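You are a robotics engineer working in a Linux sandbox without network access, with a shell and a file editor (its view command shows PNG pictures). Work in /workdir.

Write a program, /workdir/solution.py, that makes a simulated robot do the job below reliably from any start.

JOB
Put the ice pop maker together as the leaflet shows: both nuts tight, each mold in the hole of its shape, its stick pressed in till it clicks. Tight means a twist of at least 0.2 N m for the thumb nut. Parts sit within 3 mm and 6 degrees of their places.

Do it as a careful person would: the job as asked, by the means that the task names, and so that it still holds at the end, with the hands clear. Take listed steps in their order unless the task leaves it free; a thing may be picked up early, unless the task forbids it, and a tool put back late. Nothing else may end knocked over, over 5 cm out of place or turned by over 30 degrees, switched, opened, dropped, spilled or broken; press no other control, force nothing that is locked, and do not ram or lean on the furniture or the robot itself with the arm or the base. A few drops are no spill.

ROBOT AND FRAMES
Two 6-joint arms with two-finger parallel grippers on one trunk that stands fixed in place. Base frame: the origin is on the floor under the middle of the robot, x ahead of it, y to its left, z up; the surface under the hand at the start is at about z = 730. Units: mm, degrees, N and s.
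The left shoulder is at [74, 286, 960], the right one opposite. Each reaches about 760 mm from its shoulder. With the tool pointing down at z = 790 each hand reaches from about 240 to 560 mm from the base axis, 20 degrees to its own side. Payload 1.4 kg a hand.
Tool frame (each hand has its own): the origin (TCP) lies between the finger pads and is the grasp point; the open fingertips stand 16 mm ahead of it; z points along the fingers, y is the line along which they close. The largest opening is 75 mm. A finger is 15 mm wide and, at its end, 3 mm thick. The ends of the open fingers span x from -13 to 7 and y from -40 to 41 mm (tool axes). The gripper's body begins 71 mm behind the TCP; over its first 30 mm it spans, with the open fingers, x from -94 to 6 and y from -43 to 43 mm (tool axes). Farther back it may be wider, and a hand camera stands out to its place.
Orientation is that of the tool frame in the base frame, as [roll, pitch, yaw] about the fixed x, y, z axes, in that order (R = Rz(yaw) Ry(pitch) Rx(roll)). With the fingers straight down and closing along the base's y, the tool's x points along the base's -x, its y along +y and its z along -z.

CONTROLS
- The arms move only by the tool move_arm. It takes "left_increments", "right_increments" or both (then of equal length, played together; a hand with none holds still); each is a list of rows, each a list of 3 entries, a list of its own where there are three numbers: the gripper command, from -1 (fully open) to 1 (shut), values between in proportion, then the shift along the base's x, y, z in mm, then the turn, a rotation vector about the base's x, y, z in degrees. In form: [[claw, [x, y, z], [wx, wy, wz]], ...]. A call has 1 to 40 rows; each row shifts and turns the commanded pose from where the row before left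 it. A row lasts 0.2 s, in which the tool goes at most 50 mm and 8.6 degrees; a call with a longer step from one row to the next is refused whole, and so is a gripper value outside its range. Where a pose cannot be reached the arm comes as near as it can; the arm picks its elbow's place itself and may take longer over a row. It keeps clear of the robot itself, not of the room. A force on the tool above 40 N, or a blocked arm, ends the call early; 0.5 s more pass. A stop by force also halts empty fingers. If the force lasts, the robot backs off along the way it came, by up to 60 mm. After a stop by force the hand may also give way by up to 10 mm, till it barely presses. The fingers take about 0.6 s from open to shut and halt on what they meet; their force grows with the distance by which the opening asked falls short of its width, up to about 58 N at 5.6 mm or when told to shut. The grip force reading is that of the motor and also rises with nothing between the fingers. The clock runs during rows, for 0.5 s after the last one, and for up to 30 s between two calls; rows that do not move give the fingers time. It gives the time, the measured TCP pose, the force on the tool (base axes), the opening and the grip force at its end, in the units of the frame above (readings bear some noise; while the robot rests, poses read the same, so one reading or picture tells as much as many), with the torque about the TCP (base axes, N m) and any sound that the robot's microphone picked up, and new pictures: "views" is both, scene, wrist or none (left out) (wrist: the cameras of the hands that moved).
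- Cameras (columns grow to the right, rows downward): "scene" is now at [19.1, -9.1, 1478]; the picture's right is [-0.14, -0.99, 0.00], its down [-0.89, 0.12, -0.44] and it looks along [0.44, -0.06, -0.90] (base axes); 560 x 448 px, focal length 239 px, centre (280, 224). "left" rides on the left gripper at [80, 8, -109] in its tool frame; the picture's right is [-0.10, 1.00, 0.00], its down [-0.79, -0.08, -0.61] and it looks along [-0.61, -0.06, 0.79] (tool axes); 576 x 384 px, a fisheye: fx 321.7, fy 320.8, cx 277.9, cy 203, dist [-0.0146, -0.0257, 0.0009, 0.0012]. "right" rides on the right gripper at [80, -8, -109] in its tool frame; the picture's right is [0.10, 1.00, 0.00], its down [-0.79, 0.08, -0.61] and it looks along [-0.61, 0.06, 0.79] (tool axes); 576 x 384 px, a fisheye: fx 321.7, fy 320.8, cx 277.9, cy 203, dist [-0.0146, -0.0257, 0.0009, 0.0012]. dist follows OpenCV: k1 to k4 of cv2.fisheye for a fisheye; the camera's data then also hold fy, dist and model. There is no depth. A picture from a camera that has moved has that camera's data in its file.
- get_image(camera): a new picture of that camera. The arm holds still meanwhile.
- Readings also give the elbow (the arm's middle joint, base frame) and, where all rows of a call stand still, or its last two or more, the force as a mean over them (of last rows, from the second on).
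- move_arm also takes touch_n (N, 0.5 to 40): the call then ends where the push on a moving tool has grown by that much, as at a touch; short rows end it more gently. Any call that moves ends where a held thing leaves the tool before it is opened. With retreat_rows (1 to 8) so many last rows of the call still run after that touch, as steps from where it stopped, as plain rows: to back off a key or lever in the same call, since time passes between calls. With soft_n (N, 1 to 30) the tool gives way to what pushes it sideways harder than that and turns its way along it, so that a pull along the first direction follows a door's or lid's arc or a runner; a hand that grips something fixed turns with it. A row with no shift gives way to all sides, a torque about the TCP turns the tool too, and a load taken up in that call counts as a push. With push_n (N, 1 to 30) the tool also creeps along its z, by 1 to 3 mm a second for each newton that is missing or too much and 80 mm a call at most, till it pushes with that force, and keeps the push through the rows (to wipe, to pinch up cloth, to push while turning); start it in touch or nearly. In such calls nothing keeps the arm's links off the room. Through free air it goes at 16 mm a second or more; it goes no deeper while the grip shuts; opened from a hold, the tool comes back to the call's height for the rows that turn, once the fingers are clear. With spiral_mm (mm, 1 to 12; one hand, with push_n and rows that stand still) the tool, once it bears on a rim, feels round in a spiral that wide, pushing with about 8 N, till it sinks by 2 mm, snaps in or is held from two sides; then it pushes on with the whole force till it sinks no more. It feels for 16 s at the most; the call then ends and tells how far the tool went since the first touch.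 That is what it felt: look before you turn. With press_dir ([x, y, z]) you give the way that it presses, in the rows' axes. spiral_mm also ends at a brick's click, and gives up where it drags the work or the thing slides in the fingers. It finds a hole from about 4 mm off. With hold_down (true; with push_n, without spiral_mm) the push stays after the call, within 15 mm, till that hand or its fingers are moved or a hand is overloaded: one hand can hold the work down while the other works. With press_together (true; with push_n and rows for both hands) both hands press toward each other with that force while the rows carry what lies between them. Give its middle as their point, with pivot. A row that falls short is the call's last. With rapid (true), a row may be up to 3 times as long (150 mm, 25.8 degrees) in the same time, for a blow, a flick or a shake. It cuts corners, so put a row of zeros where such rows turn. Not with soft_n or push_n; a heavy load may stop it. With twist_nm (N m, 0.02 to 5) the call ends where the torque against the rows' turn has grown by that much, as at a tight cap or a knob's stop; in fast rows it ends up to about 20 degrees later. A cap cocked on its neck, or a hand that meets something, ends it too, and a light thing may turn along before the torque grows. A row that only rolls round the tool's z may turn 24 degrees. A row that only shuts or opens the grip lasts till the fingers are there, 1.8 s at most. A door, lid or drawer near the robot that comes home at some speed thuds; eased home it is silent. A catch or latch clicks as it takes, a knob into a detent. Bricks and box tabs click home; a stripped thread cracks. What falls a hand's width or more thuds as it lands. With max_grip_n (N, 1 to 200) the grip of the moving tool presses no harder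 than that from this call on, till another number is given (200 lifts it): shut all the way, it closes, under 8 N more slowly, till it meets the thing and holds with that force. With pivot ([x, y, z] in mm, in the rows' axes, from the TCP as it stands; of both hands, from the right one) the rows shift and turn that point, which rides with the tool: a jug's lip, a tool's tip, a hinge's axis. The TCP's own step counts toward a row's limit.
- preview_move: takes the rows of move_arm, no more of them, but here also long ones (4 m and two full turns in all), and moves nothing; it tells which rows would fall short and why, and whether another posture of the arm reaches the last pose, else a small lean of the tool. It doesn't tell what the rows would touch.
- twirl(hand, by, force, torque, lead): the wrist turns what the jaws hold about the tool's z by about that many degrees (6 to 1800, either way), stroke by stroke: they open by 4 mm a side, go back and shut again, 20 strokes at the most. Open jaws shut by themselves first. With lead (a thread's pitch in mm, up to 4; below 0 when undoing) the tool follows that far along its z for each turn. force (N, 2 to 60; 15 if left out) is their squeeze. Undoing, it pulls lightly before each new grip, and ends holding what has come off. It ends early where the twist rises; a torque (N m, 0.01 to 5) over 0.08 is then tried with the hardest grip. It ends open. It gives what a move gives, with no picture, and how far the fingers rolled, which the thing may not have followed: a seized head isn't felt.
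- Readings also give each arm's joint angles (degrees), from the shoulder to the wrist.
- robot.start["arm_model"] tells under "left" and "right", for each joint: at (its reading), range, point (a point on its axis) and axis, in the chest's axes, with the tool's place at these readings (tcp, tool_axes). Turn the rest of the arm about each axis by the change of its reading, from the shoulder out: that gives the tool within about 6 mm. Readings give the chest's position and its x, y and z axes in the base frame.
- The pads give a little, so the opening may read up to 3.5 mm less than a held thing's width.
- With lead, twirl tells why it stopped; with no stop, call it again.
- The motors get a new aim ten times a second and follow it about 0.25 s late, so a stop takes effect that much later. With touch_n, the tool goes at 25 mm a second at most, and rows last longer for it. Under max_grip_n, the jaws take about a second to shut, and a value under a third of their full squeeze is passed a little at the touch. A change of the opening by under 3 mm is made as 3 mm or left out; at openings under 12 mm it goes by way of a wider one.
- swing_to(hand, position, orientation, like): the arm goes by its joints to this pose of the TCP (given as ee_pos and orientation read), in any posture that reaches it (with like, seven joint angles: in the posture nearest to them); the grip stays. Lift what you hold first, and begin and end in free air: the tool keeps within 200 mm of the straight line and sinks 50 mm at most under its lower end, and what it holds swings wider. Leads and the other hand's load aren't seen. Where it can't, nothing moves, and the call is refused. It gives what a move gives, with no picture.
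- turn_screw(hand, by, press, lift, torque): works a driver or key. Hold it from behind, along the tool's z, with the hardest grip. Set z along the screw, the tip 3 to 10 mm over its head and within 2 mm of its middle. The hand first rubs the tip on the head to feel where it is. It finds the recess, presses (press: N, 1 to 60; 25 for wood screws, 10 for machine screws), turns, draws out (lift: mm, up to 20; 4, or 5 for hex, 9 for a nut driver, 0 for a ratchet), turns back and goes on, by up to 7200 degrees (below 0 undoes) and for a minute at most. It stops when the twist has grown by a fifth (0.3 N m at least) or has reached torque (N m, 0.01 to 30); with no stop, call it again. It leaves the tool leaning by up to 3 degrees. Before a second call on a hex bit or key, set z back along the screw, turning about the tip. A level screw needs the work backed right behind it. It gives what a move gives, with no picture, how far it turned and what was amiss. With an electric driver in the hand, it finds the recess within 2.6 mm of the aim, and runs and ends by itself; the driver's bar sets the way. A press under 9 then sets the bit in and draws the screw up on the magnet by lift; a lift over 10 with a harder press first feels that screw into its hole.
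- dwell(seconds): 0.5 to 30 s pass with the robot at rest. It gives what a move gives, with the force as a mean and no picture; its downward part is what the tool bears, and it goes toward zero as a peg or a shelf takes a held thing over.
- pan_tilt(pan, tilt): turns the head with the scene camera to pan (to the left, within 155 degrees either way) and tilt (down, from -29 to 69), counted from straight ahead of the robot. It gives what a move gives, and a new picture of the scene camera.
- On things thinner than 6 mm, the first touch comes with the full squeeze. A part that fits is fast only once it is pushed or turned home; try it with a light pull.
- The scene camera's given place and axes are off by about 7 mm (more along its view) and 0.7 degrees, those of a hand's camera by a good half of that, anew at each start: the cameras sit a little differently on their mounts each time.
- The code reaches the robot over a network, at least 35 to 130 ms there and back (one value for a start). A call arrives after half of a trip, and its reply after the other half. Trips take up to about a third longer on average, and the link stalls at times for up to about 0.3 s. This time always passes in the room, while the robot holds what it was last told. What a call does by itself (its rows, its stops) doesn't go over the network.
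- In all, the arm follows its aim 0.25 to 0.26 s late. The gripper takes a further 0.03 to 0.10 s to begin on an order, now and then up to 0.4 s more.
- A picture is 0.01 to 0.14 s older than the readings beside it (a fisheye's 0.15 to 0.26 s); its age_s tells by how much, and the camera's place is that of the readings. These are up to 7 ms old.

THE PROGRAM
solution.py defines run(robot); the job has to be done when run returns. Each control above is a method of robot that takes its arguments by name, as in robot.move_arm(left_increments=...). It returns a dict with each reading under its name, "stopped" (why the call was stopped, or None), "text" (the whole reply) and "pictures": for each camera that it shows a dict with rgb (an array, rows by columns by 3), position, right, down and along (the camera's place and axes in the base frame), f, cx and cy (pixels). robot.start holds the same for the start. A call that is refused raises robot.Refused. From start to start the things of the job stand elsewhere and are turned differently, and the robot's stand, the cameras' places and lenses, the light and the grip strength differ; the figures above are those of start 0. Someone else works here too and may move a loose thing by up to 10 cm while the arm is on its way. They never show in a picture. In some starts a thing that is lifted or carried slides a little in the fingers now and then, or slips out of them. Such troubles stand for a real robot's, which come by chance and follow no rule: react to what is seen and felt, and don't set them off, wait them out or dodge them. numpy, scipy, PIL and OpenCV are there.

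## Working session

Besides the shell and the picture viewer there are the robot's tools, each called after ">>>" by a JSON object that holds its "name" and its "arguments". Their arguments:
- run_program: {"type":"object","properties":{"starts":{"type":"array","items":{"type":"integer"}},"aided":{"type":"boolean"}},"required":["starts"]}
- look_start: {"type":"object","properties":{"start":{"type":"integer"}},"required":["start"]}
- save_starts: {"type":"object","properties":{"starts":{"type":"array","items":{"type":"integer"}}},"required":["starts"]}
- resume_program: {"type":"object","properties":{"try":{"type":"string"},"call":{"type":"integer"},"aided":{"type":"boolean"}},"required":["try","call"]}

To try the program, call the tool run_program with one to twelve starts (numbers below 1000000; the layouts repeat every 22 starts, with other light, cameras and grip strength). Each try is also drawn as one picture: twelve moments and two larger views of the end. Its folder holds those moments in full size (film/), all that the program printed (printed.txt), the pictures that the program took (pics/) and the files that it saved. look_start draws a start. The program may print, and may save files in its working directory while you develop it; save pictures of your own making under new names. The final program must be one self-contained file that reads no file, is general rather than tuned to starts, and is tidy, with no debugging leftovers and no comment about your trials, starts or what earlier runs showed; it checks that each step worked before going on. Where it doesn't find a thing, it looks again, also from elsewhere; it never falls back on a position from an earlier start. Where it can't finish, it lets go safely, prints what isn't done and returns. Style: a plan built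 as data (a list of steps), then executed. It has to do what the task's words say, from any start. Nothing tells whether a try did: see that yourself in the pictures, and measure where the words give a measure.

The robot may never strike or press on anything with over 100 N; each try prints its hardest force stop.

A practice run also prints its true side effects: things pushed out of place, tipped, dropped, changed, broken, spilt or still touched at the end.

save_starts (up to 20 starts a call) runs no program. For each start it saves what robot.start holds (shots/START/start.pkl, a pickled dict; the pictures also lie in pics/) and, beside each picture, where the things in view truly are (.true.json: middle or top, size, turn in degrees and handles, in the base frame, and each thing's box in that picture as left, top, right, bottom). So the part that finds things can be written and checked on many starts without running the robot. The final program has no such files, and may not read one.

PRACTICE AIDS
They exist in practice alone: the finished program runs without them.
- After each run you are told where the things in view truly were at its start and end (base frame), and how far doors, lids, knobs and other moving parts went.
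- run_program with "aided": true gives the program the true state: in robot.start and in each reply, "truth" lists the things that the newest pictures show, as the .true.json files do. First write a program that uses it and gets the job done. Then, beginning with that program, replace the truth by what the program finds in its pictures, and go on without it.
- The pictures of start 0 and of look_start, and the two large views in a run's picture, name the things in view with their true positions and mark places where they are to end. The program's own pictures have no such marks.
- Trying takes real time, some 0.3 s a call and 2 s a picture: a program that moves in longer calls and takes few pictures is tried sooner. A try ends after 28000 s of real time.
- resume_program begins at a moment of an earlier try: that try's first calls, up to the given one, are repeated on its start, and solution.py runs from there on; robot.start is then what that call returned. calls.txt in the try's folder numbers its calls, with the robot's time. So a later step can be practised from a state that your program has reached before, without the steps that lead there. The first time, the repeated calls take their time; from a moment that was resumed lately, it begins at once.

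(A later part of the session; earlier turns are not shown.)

>>> {"name": "run_program", "arguments": {"starts": [112,113,114,115,116,117,118,119,120,121,122,123]}}

```text
start 112: the program ran to its end; ended at 1704 s after 861 calls; force stops 0; side effects: none; picture: runs/049_start112/film.png
truly, at the start (base frame, mm): freezer base middle [490.0, -65.0, 747.0], turned -90.0 degrees; end stand middle [440.0, -450.0, 782.0], turned -90.0 degrees; end stand middle [535.0, -450.0, 782.0], turned -90.0 degrees; mold plate middle [440.0, 310.0, 761.0], turned 0.0 degrees; round mold middle [350.0, 200.0, 782.0], turned 0.0 degrees; round mold middle [350.0, 138.0, 782.0], turned 0.0 degrees; square mold middle [440.0, 200.0, 782.0], turned 0.0 degrees; square mold middle [453.0, 124.0, 782.0], turned 109.0 degrees; flat mold middle [530.0, 200.0, 782.0], turned 0.0 degrees; flat mold middle [530.0, 138.0, 782.0], turned 0.0 degrees; thumb nut middle [308.0, -341.0, 747.0], turned 151.0 degrees; thumb nut middle [317.0, -444.0, 747.0], turned -65.0 degrees; round pop stick middle [440.0, -280.0, 800.0], turned -90.0 degrees; round pop stick middle [365.0, -355.0, 800.0], turned -90.0 degrees; square pop stick middle [515.0, -355.0, 800.0], turned -90.0 degrees; square pop stick middle [279.0, -252.0, 752.0], turned -149.0 degrees
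truly, at the end (base frame, mm): freezer base middle [424.0, -70.0, 747.0], turned -93.0 degrees; end stand middle [420.0, -187.0, 794.0], turned -93.0 degrees; mold plate middle [424.0, -70.0, 831.0], turned -92.0 degrees; round mold middle [384.0, -3.0, 797.0], turned -19.0 degrees; round mold middle [465.0, -137.0, 797.0], turned -29.0 degrees; square mold middle [381.0, -69.0, 797.0], turned -2.0 degrees; square mold middle [468.0, -71.0, 797.0], turned 178.0 degrees; flat mold middle [470.0, -5.0, 797.0], turned -93.0 degrees; flat mold middle [379.0, -134.0, 797.0], turned -92.0 degrees; thumb nut middle [430.0, 48.0, 834.0], turned -73.0 degrees; thumb nut middle [420.0, -187.0, 834.0], turned 127.0 degrees; round pop stick middle [384.0, -3.0, 834.0], turned -92.0 degrees; round pop stick middle [465.0, -137.0, 834.0], turned 87.0 degrees; square pop stick middle [468.0, -71.0, 834.0], turned 88.0 degrees; square pop stick middle [381.0, -69.0, 834.0], turned -91.0 degrees; flat pop stick middle [470.0, -5.0, 834.0], turned -93.0 degrees
The right nut is tight, with 0.34 N m.
The left nut is tight, with 0.32 N m.
The far round stick has clicked.
The far square stick has clicked.
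The far flat stick has clicked.
The near round stick has clicked.
The near square stick has clicked.
The near flat stick has clicked.
The ice pop maker is assembled.

start 113: the program ran to its end; ended at 2159 s after 1181 calls; force stops 0; side effects: none; picture: runs/049_start113/film.png
truly, at the start (base frame, mm): freezer base middle [562.0, -61.0, 747.0], turned -88.0 degrees; end stand middle [540.0, -450.0, 782.0], turned -90.0 degrees; end stand middle [635.0, -450.0, 782.0], turned -90.0 degrees; mold plate middle [540.0, 310.0, 761.0], turned 0.0 degrees; round mold middle [450.0, 200.0, 782.0], turned 0.0 degrees; round mold middle [427.0, 118.0, 782.0], turned -92.0 degrees; square mold middle [540.0, 200.0, 782.0], turned 0.0 degrees; square mold middle [540.0, 138.0, 782.0], turned 0.0 degrees; flat mold middle [630.0, 200.0, 782.0], turned 0.0 degrees; flat mold middle [630.0, 138.0, 782.0], turned 0.0 degrees; thumb nut middle [383.0, -475.0, 744.0], turned 150.0 degrees; thumb nut middle [414.0, -338.0, 747.0], turned 18.0 degrees; round pop stick middle [470.0, -440.0, 762.0], turned 83.0 degrees; round pop stick middle [465.0, -355.0, 800.0], turned -90.0 degrees; square pop stick middle [615.0, -355.0, 800.0], turned -90.0 degrees; square pop stick middle [358.0, -275.0, 753.0], turned 175.0 degrees
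truly, at the end (base frame, mm): freezer base middle [438.0, -70.0, 747.0], turned -98.0 degrees; end stand middle [455.0, 46.0, 794.0], turned -99.0 degrees; end stand middle [422.0, -187.0, 794.0], turned -99.0 degrees; mold plate middle [439.0, -70.0, 831.0], turned -98.0 degrees; round mold middle [405.0, 1.0, 797.0], turned -32.0 degrees; round mold middle [473.0, -141.0, 797.0], turned -125.0 degrees; square mold middle [481.0, -76.0, 797.0], turned -8.0 degrees; square mold middle [396.0, -65.0, 797.0], turned -98.0 degrees; flat mold middle [490.0, -10.0, 797.0], turned -97.0 degrees; flat mold middle [387.0, -130.0, 797.0], turned -98.0 degrees; thumb nut middle [422.0, -187.0, 834.0], turned 51.0 degrees; thumb nut middle [455.0, 46.0, 834.0], turned 131.0 degrees; round pop stick middle [405.0, 1.0, 834.0], turned -98.0 degrees; round pop stick middle [473.0, -141.0, 834.0], turned 80.0 degrees; square pop stick middle [481.0, -76.0, 834.0], turned -97.0 degrees; square pop stick middle [396.0, -65.0, 834.0], turned -97.0 degrees
The right nut is tight, with 0.38 N m.
The left nut is tight, with 0.36 N m.
The far round stick has clicked.
The far square stick has clicked.
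The far flat stick has clicked.
The near round stick has clicked.
The near square stick has clicked.
The near flat stick has clicked.
The ice pop maker is assembled.

start 114: the program ran to its end; ended at 1948 s after 973 calls; force stops 0; side effects: none; picture: runs/049_start114/film.png
truly, at the start (base frame, mm): freezer base middle [540.0, -15.0, 747.0], turned -90.0 degrees; end stand middle [490.0, -400.0, 782.0], turned -90.0 degrees; end stand middle [585.0, -400.0, 782.0], turned -90.0 degrees; mold plate middle [490.0, 360.0, 761.0], turned 0.0 degrees; round mold middle [400.0, 250.0, 782.0], turned 0.0 degrees; round mold middle [354.0, 176.0, 782.0], turned -19.0 degrees; square mold middle [490.0, 250.0, 782.0], turned 0.0 degrees; square mold middle [470.0, 166.0, 782.0], turned -105.0 degrees; flat mold middle [580.0, 250.0, 782.0], turned 0.0 degrees; flat mold middle [580.0, 188.0, 782.0], turned 0.0 degrees; thumb nut middle [542.0, -361.0, 747.0], turned -132.0 degrees; thumb nut middle [335.0, -214.0, 744.0], turned -165.0 degrees; round pop stick middle [490.0, -230.0, 800.0], turned -90.0 degrees; round pop stick middle [314.0, -329.0, 754.0], turned -171.0 degrees; square pop stick middle [565.0, -305.0, 800.0], turned -90.0 degrees; square pop stick middle [362.0, -424.0, 760.0], turned 52.0 degrees
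truly, at the end (base frame, mm): freezer base middle [445.0, -17.0, 747.0], turned -90.0 degrees; end stand middle [445.0, 100.0, 794.0], turned -90.0 degrees; mold plate middle [445.0, -17.0, 831.0], turned -89.0 degrees; round mold middle [402.0, 48.0, 797.0], turned -38.0 degrees; round mold middle [489.0, -83.0, 797.0], turned -44.0 degrees; square mold middle [488.0, -17.0, 797.0], turned 90.0 degrees; square mold middle [403.0, -19.0, 797.0], turned -89.0 degrees; flat mold middle [487.0, 49.0, 797.0], turned -89.0 degrees; flat mold middle [403.0, -84.0, 797.0], turned -90.0 degrees; thumb nut middle [445.0, 100.0, 834.0], turned -82.0 degrees; thumb nut middle [446.0, -135.0, 834.0], turned -54.0 degrees; round pop stick middle [489.0, -83.0, 834.0], turned -89.0 degrees; round pop stick middle [402.0, 48.0, 834.0], turned -88.0 degrees; square pop stick middle [488.0, -17.0, 834.0], turned -90.0 degrees; square pop stick middle [403.0, -19.0, 834.0], turned 92.0 degrees; flat pop stick middle [487.0, 48.0, 834.0], turned -89.0 degrees
The right nut is tight, with 0.35 N m.
The left nut is tight, with 0.36 N m.
The far round stick has clicked.
The far square stick has clicked.
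The far flat stick has clicked.
The near round stick has clicked.
The near square stick has clicked.
The near flat stick has clicked.
The ice pop maker is assembled.

start 115: the program ran to its end; ended at 1792 s after 905 calls; force stops 0; side effects: none; picture: runs/049_start115/film.png
truly, at the start (base frame, mm): freezer base middle [440.0, -15.0, 747.0], turned -90.0 degrees; end stand middle [390.0, -400.0, 782.0], turned -90.0 degrees; end stand middle [485.0, -400.0, 782.0], turned -90.0 degrees; mold plate middle [390.0, 360.0, 761.0], turned 0.0 degrees; round mold middle [300.0, 250.0, 782.0], turned 0.0 degrees; round mold middle [294.0, 167.0, 782.0], turned 41.0 degrees; square mold middle [390.0, 250.0, 782.0], turned 0.0 degrees; square mold middle [370.0, 166.0, 782.0], turned 11.0 degrees; flat mold middle [480.0, 250.0, 782.0], turned 0.0 degrees; flat mold middle [480.0, 188.0, 782.0], turned 0.0 degrees; thumb nut middle [235.0, -310.0, 744.0], turned -105.0 degrees; thumb nut middle [239.0, -371.0, 745.0], turned -49.0 degrees; round pop stick middle [390.0, -230.0, 800.0], turned -90.0 degrees; round pop stick middle [328.0, -446.0, 762.0], turned -63.0 degrees; square pop stick middle [465.0, -305.0, 800.0], turned -90.0 degrees; square pop stick middle [315.0, -230.0, 800.0], turned -90.0 degrees
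truly, at the end (base frame, mm): freezer base middle [440.0, -15.0, 747.0], turned -90.0 degrees; mold plate middle [440.0, -15.0, 831.0], turned -90.0 degrees; round mold middle [397.0, 51.0, 797.0], turned -87.0 degrees; round mold middle [483.0, -81.0, 797.0], turned -2.0 degrees; square mold middle [397.0, -15.0, 797.0], turned 0.0 degrees; square mold middle [483.0, -15.0, 797.0], turned 90.0 degrees; flat mold middle [483.0, 51.0, 797.0], turned -90.0 degrees; flat mold middle [398.0, -81.0, 797.0], turned -91.0 degrees; thumb nut middle [440.0, 103.0, 834.0], turned 163.0 degrees; thumb nut middle [440.0, -133.0, 834.0], turned 54.0 degrees; round pop stick middle [483.0, -81.0, 834.0], turned -91.0 degrees; round pop stick middle [397.0, 51.0, 834.0], turned -89.0 degrees; square pop stick middle [397.0, -15.0, 834.0], turned 90.0 degrees; square pop stick middle [483.0, -15.0, 834.0], turned -91.0 degrees; flat pop stick middle [483.0, 52.0, 834.0], turned 90.0 degrees; flat pop stick middle [398.0, -81.0, 834.0], turned 90.0 degrees
The right nut is tight, with 0.39 N m.
The left nut is tight, with 0.32 N m.
The far round stick has clicked.
The far square stick has clicked.
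The far flat stick has clicked.
The near round stick has clicked.
The near square stick has clicked.
The near flat stick has clicked.
The ice pop maker is assembled.

start 116: the program ran to its end; ended at 2292 s after 1193 calls; force stops 0; side effects: none; picture: runs/049_start116/film.png
truly, at the start (base frame, mm): freezer base middle [469.0, -59.0, 747.0], turned -90.0 degrees; end stand middle [440.0, -450.0, 782.0], turned -90.0 degrees; end stand middle [535.0, -450.0, 782.0], turned -90.0 degrees; mold plate middle [440.0, 310.0, 761.0], turned 0.0 degrees; round mold middle [350.0, 200.0, 782.0], turned 0.0 degrees; round mold middle [313.0, 128.0, 782.0], turned -172.0 degrees; square mold middle [440.0, 200.0, 782.0], turned 0.0 degrees; square mold middle [440.0, 138.0, 782.0], turned 0.0 degrees; flat mold middle [530.0, 200.0, 782.0], turned 0.0 degrees; flat mold middle [530.0, 138.0, 782.0], turned 0.0 degrees; thumb nut middle [360.0, -480.0, 747.0], turned -23.0 degrees; thumb nut middle [316.0, -377.0, 747.0], turned -85.0 degrees; round pop stick middle [440.0, -280.0, 800.0], turned -90.0 degrees; round pop stick middle [299.0, -279.0, 762.0], turned -121.0 degrees; square pop stick middle [515.0, -355.0, 800.0], turned -90.0 degrees; square pop stick middle [365.0, -280.0, 800.0], turned -90.0 degrees
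truly, at the end (base frame, mm): freezer base middle [451.0, -61.0, 747.0], turned -91.0 degrees; end stand middle [453.0, 57.0, 794.0], turned -92.0 degrees; end stand middle [450.0, -179.0, 794.0], turned -91.0 degrees; mold plate middle [451.0, -61.0, 831.0], turned -90.0 degrees; round mold middle [408.0, 5.0, 797.0], turned -16.0 degrees; round mold middle [493.0, -128.0, 797.0], turned 153.0 degrees; square mold middle [408.0, -61.0, 797.0], turned -1.0 degrees; square mold middle [495.0, -61.0, 797.0], turned 89.0 degrees; flat mold middle [408.0, -127.0, 797.0], turned 89.0 degrees; flat mold middle [494.0, 4.0, 797.0], turned 90.0 degrees; thumb nut middle [450.0, -179.0, 834.0], turned 115.0 degrees; thumb nut middle [453.0, 57.0, 834.0], turned -24.0 degrees; round pop stick middle [493.0, -128.0, 834.0], turned -91.0 degrees; round pop stick middle [408.0, 5.0, 834.0], turned -89.0 degrees; square pop stick middle [408.0, -61.0, 834.0], turned 90.0 degrees; square pop stick middle [495.0, -61.0, 834.0], turned -91.0 degrees
screw right nut, attempt 1: the nut is not between the fingers
The right nut is tight, with 0.33 N m.
screw left nut, attempt 1: the nut had to be pushed into the open
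The left nut is tight, with 0.35 N m.
The far round stick has clicked.
The far square stick has clicked.
The far flat stick has clicked.
The near round stick has clicked.
The near square stick has clicked.
The near flat stick has clicked.
The ice pop maker is assembled.

start 117: the program ran to its end; ended at 1768 s after 915 calls; force stops 0; side effects: none; picture: runs/049_start117/film.png
truly, at the start (base frame, mm): freezer base middle [465.0, -161.0, 747.0], turned -88.0 degrees; end stand middle [440.0, -550.0, 782.0], turned -90.0 degrees; end stand middle [535.0, -550.0, 782.0], turned -90.0 degrees; mold plate middle [440.0, 210.0, 761.0], turned 0.0 degrees; round mold middle [350.0, 100.0, 782.0], turned 0.0 degrees; round mold middle [316.0, 29.0, 782.0], turned 154.0 degrees; square mold middle [440.0, 100.0, 782.0], turned 0.0 degrees; square mold middle [440.0, 38.0, 782.0], turned 0.0 degrees; flat mold middle [530.0, 100.0, 782.0], turned 0.0 degrees; flat mold middle [530.0, 38.0, 782.0], turned 0.0 degrees; thumb nut middle [377.0, -581.0, 747.0], turned -161.0 degrees; thumb nut middle [325.0, -580.0, 747.0], turned -90.0 degrees; round pop stick middle [440.0, -380.0, 800.0], turned -90.0 degrees; round pop stick middle [271.0, -493.0, 754.0], turned 131.0 degrees; square pop stick middle [446.0, -499.0, 760.0], turned 125.0 degrees; square pop stick middle [365.0, -380.0, 800.0], turned -90.0 degrees
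truly, at the end (base frame, mm): freezer base middle [439.0, -158.0, 747.0], turned -85.0 degrees; end stand middle [428.0, -40.0, 794.0], turned -85.0 degrees; end stand middle [450.0, -275.0, 794.0], turned -85.0 degrees; mold plate middle [439.0, -158.0, 831.0], turned -84.0 degrees; round mold middle [390.0, -97.0, 797.0], turned 3.0 degrees; round mold middle [489.0, -219.0, 797.0], turned 111.0 degrees; square mold middle [397.0, -162.0, 797.0], turned -84.0 degrees; square mold middle [482.0, -154.0, 797.0], turned 6.0 degrees; flat mold middle [402.0, -228.0, 797.0], turned -84.0 degrees; flat mold middle [475.0, -88.0, 797.0], turned 95.0 degrees; thumb nut middle [450.0, -275.0, 834.0], turned 6.0 degrees; thumb nut middle [428.0, -40.0, 834.0], turned 121.0 degrees; round pop stick middle [489.0, -219.0, 834.0], turned 97.0 degrees; round pop stick middle [390.0, -97.0, 834.0], turned 97.0 degrees; square pop stick middle [397.0, -162.0, 834.0], turned -81.0 degrees; square pop stick middle [482.0, -154.0, 834.0], turned 96.0 degrees
The right nut is tight, with 0.37 N m.
The left nut is tight, with 0.36 N m.
The far round stick has clicked.
The far square stick has clicked.
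The far flat stick has clicked.
The near round stick has clicked.
The near square stick has clicked.
The near flat stick has clicked.
The ice pop maker is assembled.

start 118: the program ran to its end; ended at 1972 s after 979 calls; force stops 0; side effects: none; picture: runs/049_start118/film.png
truly, at the start (base frame, mm): freezer base middle [490.0, 35.0, 747.0], turned -90.0 degrees; end stand middle [440.0, -350.0, 782.0], turned -90.0 degrees; end stand middle [535.0, -350.0, 782.0], turned -90.0 degrees; mold plate middle [440.0, 410.0, 761.0], turned 0.0 degrees; round mold middle [350.0, 300.0, 782.0], turned 0.0 degrees; round mold middle [350.0, 238.0, 782.0], turned 0.0 degrees; square mold middle [440.0, 300.0, 782.0], turned 0.0 degrees; square mold middle [421.0, 220.0, 782.0], turned -73.0 degrees; flat mold middle [530.0, 300.0, 782.0], turned 0.0 degrees; flat mold middle [530.0, 238.0, 782.0], turned 0.0 degrees; thumb nut middle [353.0, -359.0, 747.0], turned -146.0 degrees; thumb nut middle [436.0, -310.0, 747.0], turned 97.0 degrees; round pop stick middle [440.0, -180.0, 800.0], turned -90.0 degrees; round pop stick middle [365.0, -255.0, 800.0], turned -90.0 degrees; square pop stick middle [281.0, -170.0, 752.0], turned 132.0 degrees; flat pop stick middle [272.0, -248.0, 750.0], turned 17.0 degrees
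truly, at the end (base frame, mm): freezer base middle [449.0, 35.0, 747.0], turned -89.0 degrees; mold plate middle [449.0, 35.0, 831.0], turned -88.0 degrees; round mold middle [404.0, 101.0, 797.0], turned -48.0 degrees; round mold middle [493.0, -30.0, 797.0], turned 30.0 degrees; square mold middle [406.0, 35.0, 797.0], turned 2.0 degrees; square mold middle [492.0, 37.0, 797.0], turned -87.0 degrees; flat mold middle [490.0, 102.0, 797.0], turned -87.0 degrees; flat mold middle [408.0, -32.0, 797.0], turned -88.0 degrees; thumb nut middle [452.0, -83.0, 834.0], turned -61.0 degrees; thumb nut middle [447.0, 153.0, 834.0], turned 121.0 degrees; round pop stick middle [493.0, -30.0, 834.0], turned -88.0 degrees; round pop stick middle [404.0, 101.0, 834.0], turned -90.0 degrees; square pop stick middle [406.0, 35.0, 834.0], turned 91.0 degrees; square pop stick middle [492.0, 37.0, 834.0], turned -89.0 degrees; flat pop stick middle [490.0, 102.0, 835.0], turned 92.0 degrees; flat pop stick middle [408.0, -32.0, 834.0], turned 92.0 degrees
The right nut is tight, with 0.36 N m.
The left nut is tight, with 0.35 N m.
place far round mold, attempt 1: the left arm was stopped on its way: stopped in row 5 (left hand): the held thing left the tool; the commanded pose is now the measured one
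place far round mold, attempt 2: the round mold has slipped out of the left hand
The far round stick has clicked.
The far square stick has clicked.
The far flat stick has clicked.
The near round stick has clicked.
The near square stick has clicked.
The near flat stick has clicked.
The ice pop maker is assembled.

start 119: the program ran to its end; ended at 1880 s after 1018 calls; force stops 0; side effects: none; picture: runs/049_start119/film.png
truly, at the start (base frame, mm): freezer base middle [540.0, -65.0, 747.0], turned -90.0 degrees; end stand middle [490.0, -450.0, 782.0], turned -90.0 degrees; end stand middle [585.0, -450.0, 782.0], turned -90.0 degrees; mold plate middle [490.0, 310.0, 761.0], turned 0.0 degrees; round mold middle [400.0, 200.0, 782.0], turned 0.0 degrees; round mold middle [400.0, 138.0, 782.0], turned 0.0 degrees; square mold middle [490.0, 200.0, 782.0], turned 0.0 degrees; square mold middle [470.0, 126.0, 782.0], turned -178.0 degrees; flat mold middle [580.0, 200.0, 782.0], turned 0.0 degrees; flat mold middle [580.0, 138.0, 782.0], turned 0.0 degrees; thumb nut middle [334.0, -319.0, 744.0], turned -8.0 degrees; thumb nut middle [366.0, -272.0, 747.0], turned 84.0 degrees; round pop stick middle [490.0, -280.0, 800.0], turned -90.0 degrees; round pop stick middle [433.0, -393.0, 762.0], turned 34.0 degrees; square pop stick middle [565.0, -355.0, 800.0], turned -90.0 degrees; square pop stick middle [415.0, -280.0, 800.0], turned -90.0 degrees
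truly, at the end (base frame, mm): freezer base middle [437.0, -67.0, 747.0], turned -91.0 degrees; end stand middle [435.0, -185.0, 794.0], turned -92.0 degrees; mold plate middle [437.0, -66.0, 831.0], turned -91.0 degrees; round mold middle [395.0, 0.0, 797.0], turned -16.0 degrees; round mold middle [479.0, -134.0, 797.0], turned -35.0 degrees; square mold middle [480.0, -67.0, 797.0], turned -1.0 degrees; square mold middle [394.0, -65.0, 797.0], turned 178.0 degrees; flat mold middle [482.0, -1.0, 797.0], turned -91.0 degrees; flat mold middle [392.0, -132.0, 797.0], turned -91.0 degrees; thumb nut middle [435.0, -185.0, 834.0], turned 74.0 degrees; thumb nut middle [440.0, 51.0, 834.0], turned 97.0 degrees; round pop stick middle [479.0, -134.0, 834.0], turned -91.0 degrees; round pop stick middle [395.0, 0.0, 834.0], turned 90.0 degrees; square pop stick middle [394.0, -65.0, 834.0], turned -90.0 degrees; square pop stick middle [480.0, -67.0, 834.0], turned -91.0 degrees; flat pop stick middle [393.0, -132.0, 834.0], turned -92.0 degrees
The right nut is tight, with 0.35 N m.
The left nut is tight, with 0.36 N m.
The far round stick has clicked.
The far square stick has clicked.
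The far flat stick has clicked.
The near round stick has clicked.
The near square stick has clicked.
The near flat stick has clicked.
The ice pop maker is assembled.

start 120: the program ran to its end; ended at 1766 s after 902 calls; force stops 0; side effects: none; picture: runs/049_start120/film.png
truly, at the start (base frame, mm): freezer base middle [440.0, -65.0, 747.0], turned -90.0 degrees; end stand middle [390.0, -450.0, 782.0], turned -90.0 degrees; end stand middle [485.0, -450.0, 782.0], turned -90.0 degrees; mold plate middle [390.0, 310.0, 761.0], turned 0.0 degrees; round mold middle [300.0, 200.0, 782.0], turned 0.0 degrees; round mold middle [300.0, 138.0, 782.0], turned 0.0 degrees; square mold middle [390.0, 200.0, 782.0], turned 0.0 degrees; square mold middle [390.0, 138.0, 782.0], turned 0.0 degrees; flat mold middle [480.0, 200.0, 782.0], turned 0.0 degrees; flat mold middle [480.0, 138.0, 782.0], turned 0.0 degrees; thumb nut middle [260.0, -410.0, 747.0], turned 58.0 degrees; thumb nut middle [324.0, -456.0, 747.0], turned 147.0 degrees; round pop stick middle [390.0, -280.0, 800.0], turned -90.0 degrees; round pop stick middle [315.0, -355.0, 800.0], turned -90.0 degrees; square pop stick middle [467.0, -402.0, 760.0], turned -32.0 degrees; square pop stick middle [315.0, -280.0, 800.0], turned -90.0 degrees
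truly, at the end (base frame, mm): freezer base middle [436.0, -63.0, 747.0], turned -88.0 degrees; end stand middle [432.0, 55.0, 794.0], turned -89.0 degrees; end stand middle [440.0, -181.0, 794.0], turned -89.0 degrees; mold plate middle [436.0, -63.0, 831.0], turned -88.0 degrees; round mold middle [391.0, 0.0, 797.0], turned -59.0 degrees; round mold middle [482.0, -127.0, 797.0], turned -19.0 degrees; square mold middle [393.0, -64.0, 797.0], turned 2.0 degrees; square mold middle [478.0, -61.0, 797.0], turned 92.0 degrees; flat mold middle [476.0, 6.0, 797.0], turned -88.0 degrees; flat mold middle [395.0, -130.0, 797.0], turned -88.0 degrees; thumb nut middle [432.0, 55.0, 834.0], turned 80.0 degrees; thumb nut middle [440.0, -181.0, 834.0], turned -101.0 degrees; round pop stick middle [391.0, 0.0, 834.0], turned -87.0 degrees; round pop stick middle [482.0, -127.0, 834.0], turned 92.0 degrees; square pop stick middle [393.0, -64.0, 834.0], turned -88.0 degrees; square pop stick middle [478.0, -61.0, 834.0], turned -86.0 degrees
The right nut is tight, with 0.35 N m.
The left nut is tight, with 0.34 N m.
The far round stick has clicked.
The far square stick has clicked.
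The far flat stick has clicked.
The near round stick has clicked.
The near square stick has clicked.
The near flat stick has clicked.
The ice pop maker is assembled.

start 121: the program ran to its end; ended at 1836 s after 946 calls; force stops 0; side effects: none; picture: runs/049_start121/film.png
truly, at the start (base frame, mm): freezer base middle [540.0, 35.0, 747.0], turned -90.0 degrees; end stand middle [490.0, -350.0, 782.0], turned -90.0 degrees; end stand middle [585.0, -350.0, 782.0], turned -90.0 degrees; mold plate middle [490.0, 410.0, 761.0], turned 0.0 degrees; round mold middle [400.0, 300.0, 782.0], turned 0.0 degrees; round mold middle [400.0, 238.0, 782.0], turned 0.0 degrees; square mold middle [490.0, 300.0, 782.0], turned 0.0 degrees; square mold middle [492.0, 219.0, 782.0], turned -98.0 degrees; flat mold middle [580.0, 300.0, 782.0], turned 0.0 degrees; flat mold middle [580.0, 238.0, 782.0], turned 0.0 degrees; thumb nut middle [353.0, -279.0, 747.0], turned -140.0 degrees; thumb nut middle [332.0, -377.0, 744.0], turned 115.0 degrees; round pop stick middle [490.0, -180.0, 800.0], turned -90.0 degrees; round pop stick middle [465.0, -295.0, 762.0], turned 177.0 degrees; square pop stick middle [565.0, -255.0, 800.0], turned -90.0 degrees; square pop stick middle [415.0, -180.0, 800.0], turned -90.0 degrees
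truly, at the end (base frame, mm): freezer base middle [447.0, 32.0, 747.0], turned -89.0 degrees; end stand middle [446.0, 150.0, 794.0], turned -90.0 degrees; mold plate middle [446.0, 31.0, 831.0], turned -89.0 degrees; round mold middle [490.0, -35.0, 797.0], turned 21.0 degrees; round mold middle [402.0, 96.0, 797.0], turned -25.0 degrees; square mold middle [403.0, 30.0, 797.0], turned 1.0 degrees; square mold middle [489.0, 32.0, 797.0], turned 0.0 degrees; flat mold middle [488.0, 97.0, 797.0], turned -89.0 degrees; flat mold middle [404.0, -35.0, 797.0], turned -89.0 degrees; thumb nut middle [446.0, 150.0, 834.0], turned -157.0 degrees; thumb nut middle [448.0, -86.0, 834.0], turned -106.0 degrees; round pop stick middle [490.0, -35.0, 834.0], turned -89.0 degrees; round pop stick middle [402.0, 96.0, 834.0], turned 91.0 degrees; square pop stick middle [403.0, 30.0, 834.0], turned -89.0 degrees; square pop stick middle [489.0, 32.0, 834.0], turned -91.0 degrees; flat pop stick middle [404.0, -35.0, 834.0], turned -89.0 degrees
The right nut is tight, with 0.36 N m.
The left nut is tight, with 0.30 N m.
The far round stick has clicked.
The far square stick has clicked.
The far flat stick has clicked.
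The near round stick has clicked.
The near square stick has clicked.
The near flat stick has clicked.
The ice pop maker is assembled.

start 122: the program ran to its end; ended at 1801 s after 968 calls; force stops 0; side effects: none; picture: runs/049_start122/film.png
truly, at the start (base frame, mm): freezer base middle [440.0, -165.0, 747.0], turned -90.0 degrees; end stand middle [390.0, -550.0, 782.0], turned -90.0 degrees; end stand middle [485.0, -550.0, 782.0], turned -90.0 degrees; mold plate middle [390.0, 210.0, 761.0], turned 0.0 degrees; round mold middle [300.0, 100.0, 782.0], turned 0.0 degrees; round mold middle [300.0, 38.0, 782.0], turned 0.0 degrees; square mold middle [390.0, 100.0, 782.0], turned 0.0 degrees; square mold middle [390.0, 38.0, 782.0], turned 0.0 degrees; flat mold middle [480.0, 100.0, 782.0], turned 0.0 degrees; flat mold middle [480.0, 38.0, 782.0], turned 0.0 degrees; thumb nut middle [315.0, -520.0, 747.0], turned -90.0 degrees; thumb nut middle [275.0, -580.0, 747.0], turned -90.0 degrees; round pop stick middle [390.0, -380.0, 800.0], turned -90.0 degrees; round pop stick middle [231.0, -511.0, 754.0], turned -170.0 degrees; square pop stick middle [465.0, -455.0, 800.0], turned -90.0 degrees; square pop stick middle [315.0, -380.0, 800.0], turned -90.0 degrees
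truly, at the end (base frame, mm): freezer base middle [436.0, -163.0, 747.0], turned -88.0 degrees; end stand middle [433.0, -45.0, 794.0], turned -89.0 degrees; end stand middle [439.0, -281.0, 794.0], turned -89.0 degrees; mold plate middle [436.0, -163.0, 831.0], turned -88.0 degrees; round mold middle [390.0, -100.0, 797.0], turned -28.0 degrees; round mold middle [482.0, -227.0, 797.0], turned -60.0 degrees; square mold middle [393.0, -164.0, 797.0], turned -88.0 degrees; square mold middle [478.0, -161.0, 797.0], turned 2.0 degrees; flat mold middle [395.0, -231.0, 797.0], turned -88.0 degrees; flat mold middle [476.0, -96.0, 797.0], turned -88.0 degrees; thumb nut middle [433.0, -45.0, 834.0], turned -14.0 degrees; thumb nut middle [439.0, -281.0, 834.0], turned 98.0 degrees; round pop stick middle [482.0, -227.0, 834.0], turned -88.0 degrees; round pop stick middle [390.0, -100.0, 834.0], turned -88.0 degrees; square pop stick middle [393.0, -164.0, 834.0], turned 92.0 degrees; square pop stick middle [478.0, -161.0, 834.0], turned 92.0 degrees
The right nut is tight, with 0.33 N m.
The left nut is tight, with 0.37 N m.
The far round stick has clicked.
The far square stick has clicked.
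The far flat stick has clicked.
The near round stick has clicked.
The near square stick has clicked.
The near flat stick has clicked.
The ice pop maker is assembled.

start 123: the program ran to its end; ended at 1781 s after 914 calls; force stops 0; side effects: none; picture: runs/049_start123/film.png
truly, at the start (base frame, mm): freezer base middle [540.0, -65.0, 747.0], turned -90.0 degrees; end stand middle [490.0, -450.0, 782.0], turned -90.0 degrees; end stand middle [585.0, -450.0, 782.0], turned -90.0 degrees; mold plate middle [487.0, 313.0, 761.0], turned 0.0 degrees; round mold middle [398.0, 202.0, 782.0], turned 0.0 degrees; round mold middle [423.0, 130.0, 782.0], turned -105.0 degrees; square mold middle [488.0, 203.0, 782.0], turned 0.0 degrees; square mold middle [488.0, 141.0, 782.0], turned 0.0 degrees; flat mold middle [578.0, 203.0, 782.0], turned 0.0 degrees; flat mold middle [578.0, 141.0, 782.0], turned 0.0 degrees; thumb nut middle [376.0, -408.0, 747.0], turned -139.0 degrees; thumb nut middle [427.0, -479.0, 747.0], turned 95.0 degrees; round pop stick middle [490.0, -280.0, 800.0], turned -90.0 degrees; round pop stick middle [294.0, -244.0, 754.0], turned -166.0 degrees; square pop stick middle [565.0, -355.0, 800.0], turned -90.0 degrees; square pop stick middle [315.0, -313.0, 753.0], turned 154.0 degrees
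truly, at the end (base frame, mm): freezer base middle [437.0, -60.0, 747.0], turned -87.0 degrees; end stand middle [430.0, 58.0, 794.0], turned -88.0 degrees; end stand middle [444.0, -177.0, 794.0], turned -87.0 degrees; mold plate middle [437.0, -59.0, 831.0], turned -86.0 degrees; round mold middle [389.0, 5.0, 797.0], turned -23.0 degrees; round mold middle [483.0, -121.0, 797.0], turned -113.0 degrees; square mold middle [479.0, -57.0, 797.0], turned 4.0 degrees; square mold middle [394.0, -62.0, 797.0], turned 4.0 degrees; flat mold middle [475.0, 10.0, 797.0], turned -87.0 degrees; flat mold middle [398.0, -127.0, 797.0], turned -87.0 degrees; thumb nut middle [430.0, 58.0, 834.0], turned -113.0 degrees; thumb nut middle [444.0, -177.0, 834.0], turned -99.0 degrees; round pop stick middle [483.0, -121.0, 834.0], turned -88.0 degrees; round pop stick middle [389.0, 5.0, 834.0], turned -87.0 degrees; square pop stick middle [479.0, -57.0, 834.0], turned -85.0 degrees; square pop stick middle [394.0, -62.0, 834.0], turned 94.0 degrees
The right nut is tight, with 0.34 N m.
The left nut is tight, with 0.33 N m.
The far round stick has clicked.
The far square stick has clicked.
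The far flat stick has clicked.
The near round stick has clicked.
The near square stick has clicked.
The near flat stick has clicked.
The ice pop maker is assembled.
```

```bash
cd /workdir; ls runs/049_start112 runs/049_start112/film; ls runs/049_start112/pics | tail -6; python3 - <<'EOF'
import cv2,glob,numpy as np
rows=[]
for s in range(112,124):
    fs=sorted(f for f in glob.glob(f'runs/049_start{s}/pics/*.png') if 'scene' not in f)
    fs.sort(key=lambda f:int(f.split('/')[-1].split('_')[0]))
    ims=[cv2.imread(f)[::-1,::-1] for f in (fs[-3],fs[-1])]
    im=np.hstack([cv2.resize(i,None,fx=.8,fy=.8,interpolation=cv2.INTER_AREA) for i in ims]).copy();cv2.putText(im,str(s),(5,22),0,.8,(0,255,255),2);rows.append(im)
cv2.imwrite('v/a.png',np.vstack([np.hstack(rows[i:i+2]) for i in range(0,12,2)]))
EOF
```

```text
runs/049_start112:
calls.txt
film
film.png
pics
printed.txt
solution.py

runs/049_start112/film:
00_0s.png
01_38s.png
02_107s.png
03_172s.png
04_242s.png
05_355s.png
06_587s.png
07_818s.png
08_1060s.png
09_1256s.png
10_1469s.png
11_1704s.png
911_left.json
911_left.png
914_right.json
914_right.png
916_right.json
916_right.png
```

View /workdir/v/a.png

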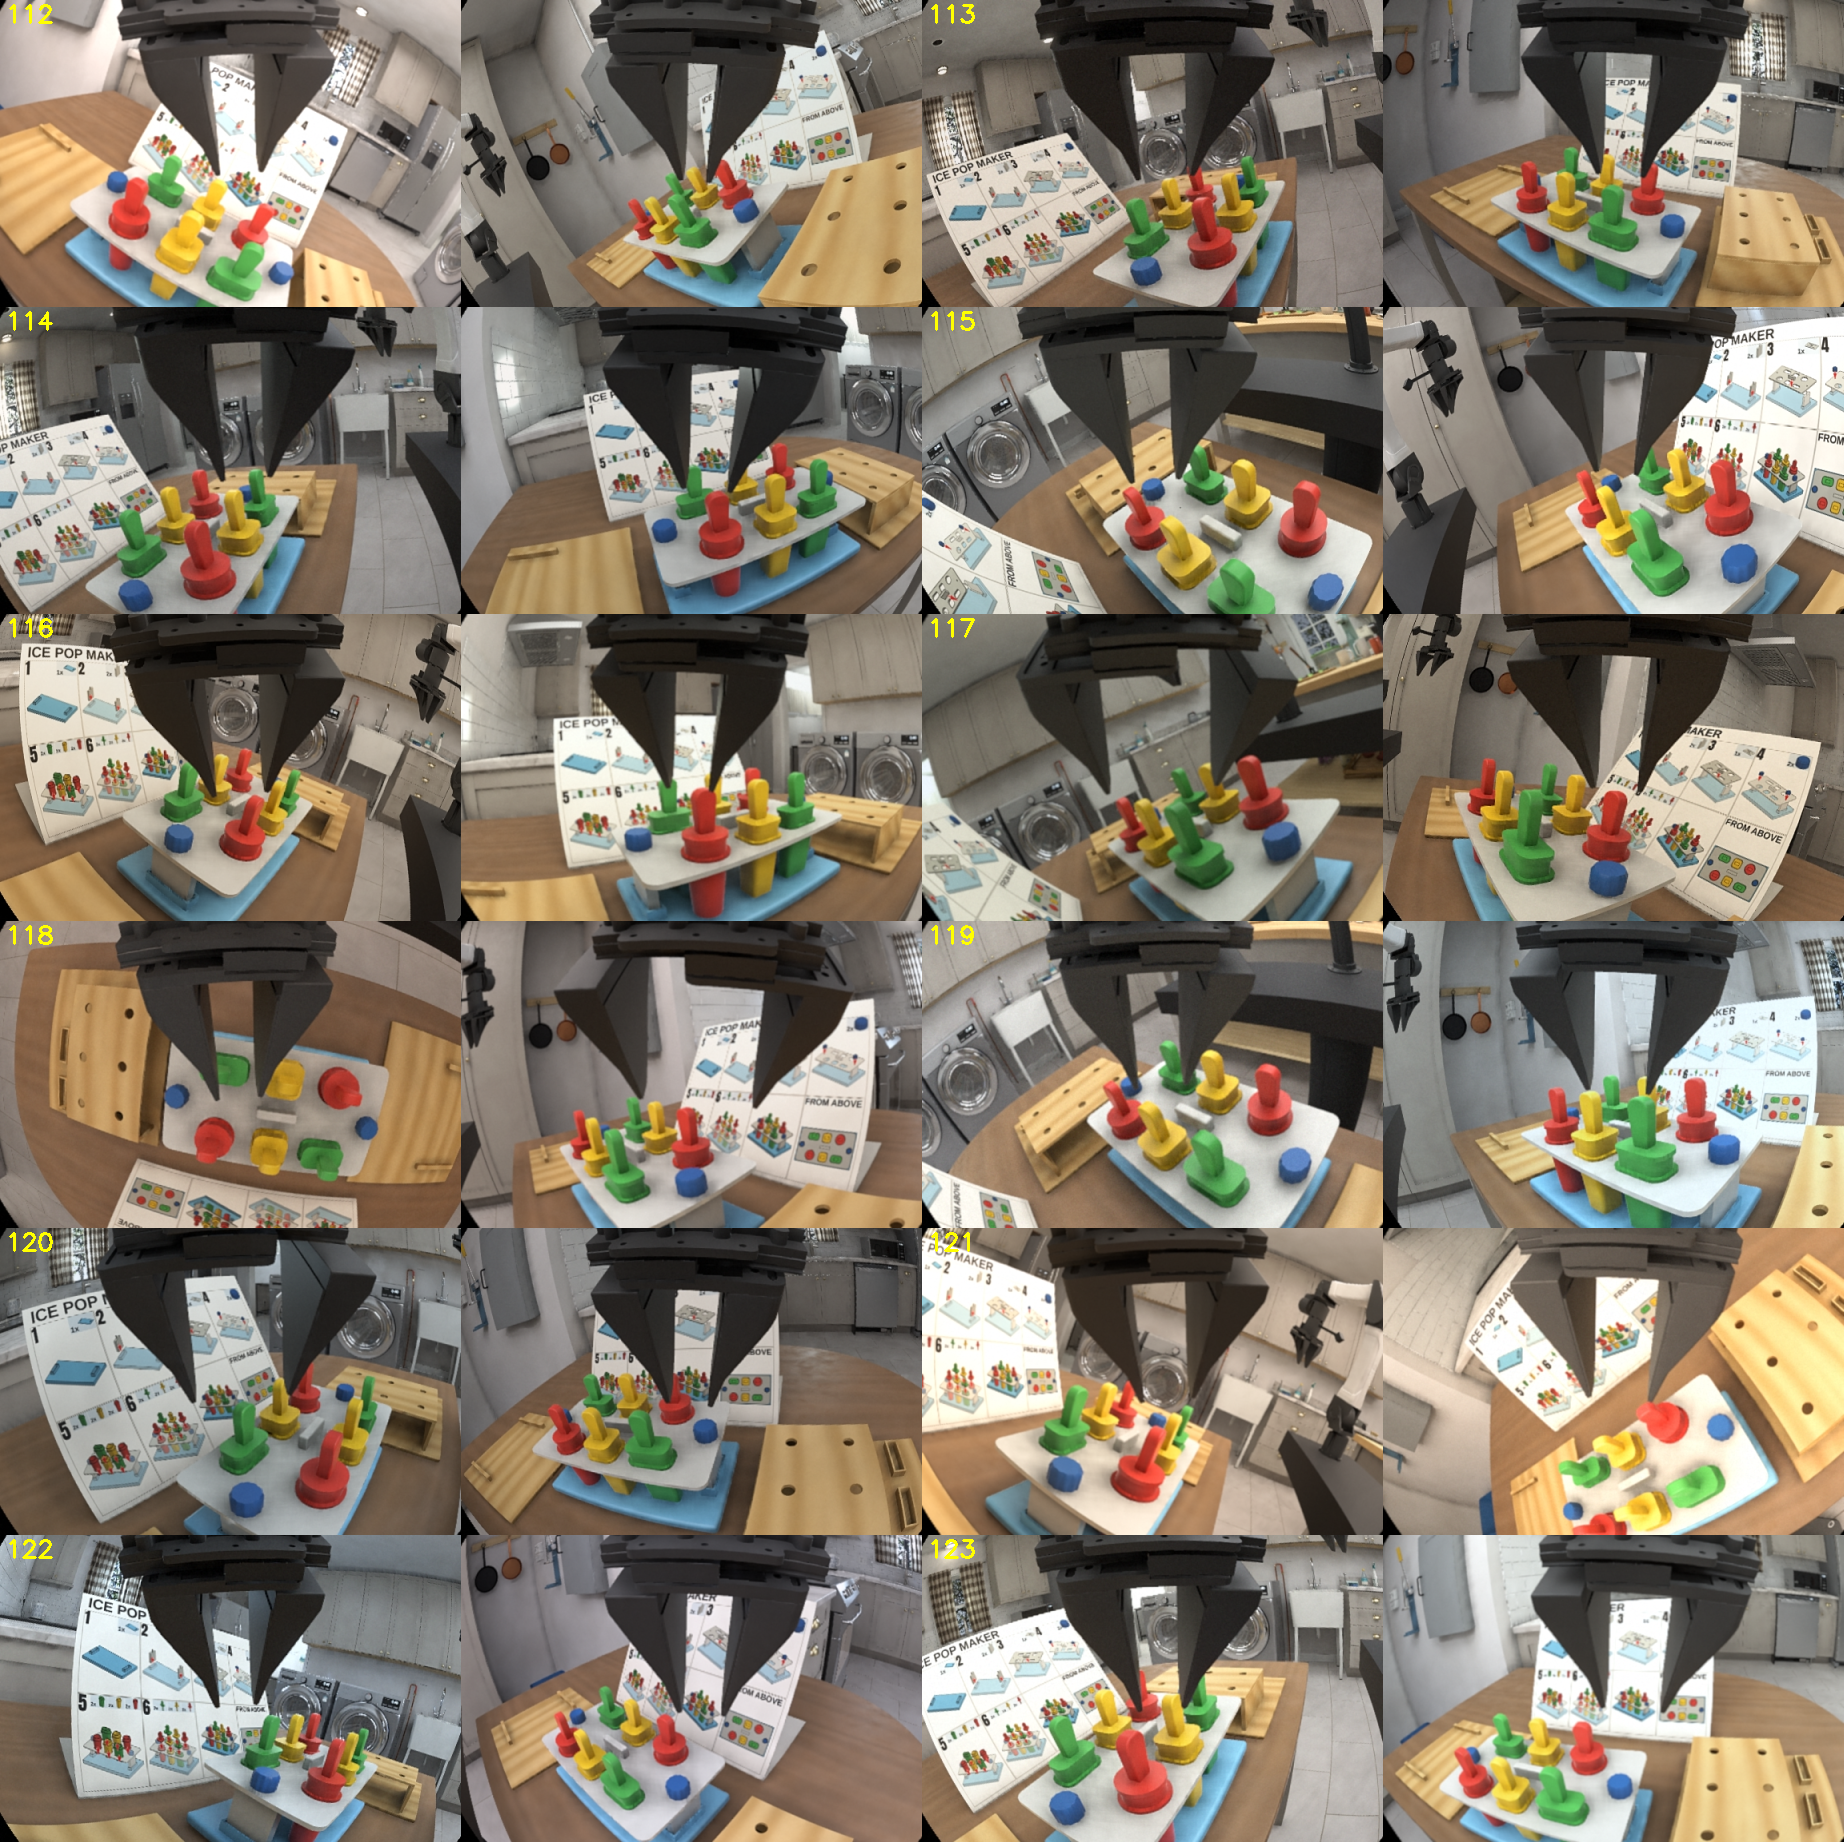

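View /workdir/runs/049_start118/film.png

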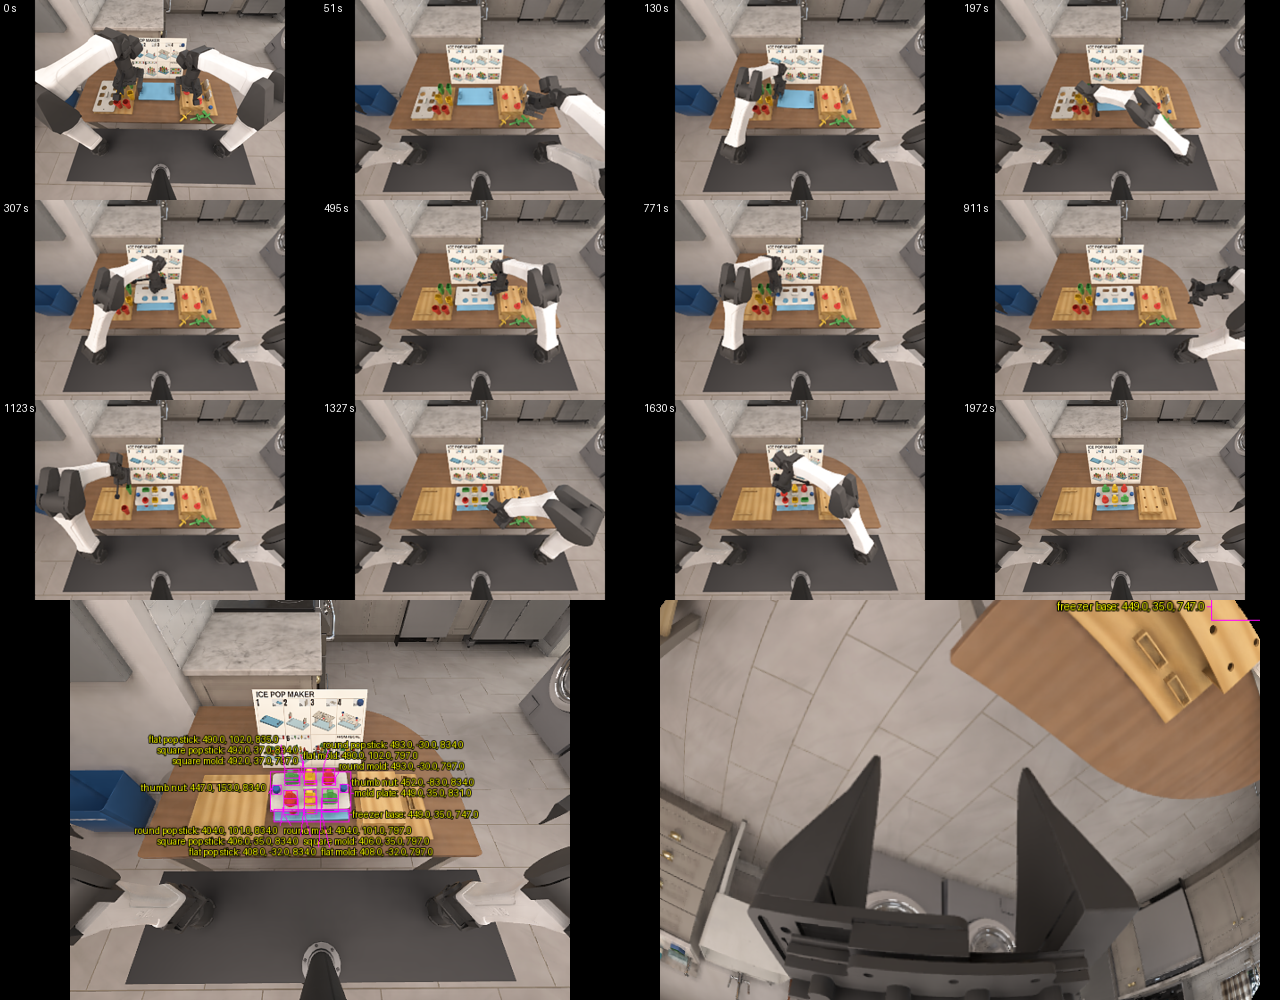

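```bash
cd /workdir; cmp solution.py runs/049_start112/solution.py && echo "same file"; grep -c truly runs/049_start112/printed.txt
```

```text
same file
0
```

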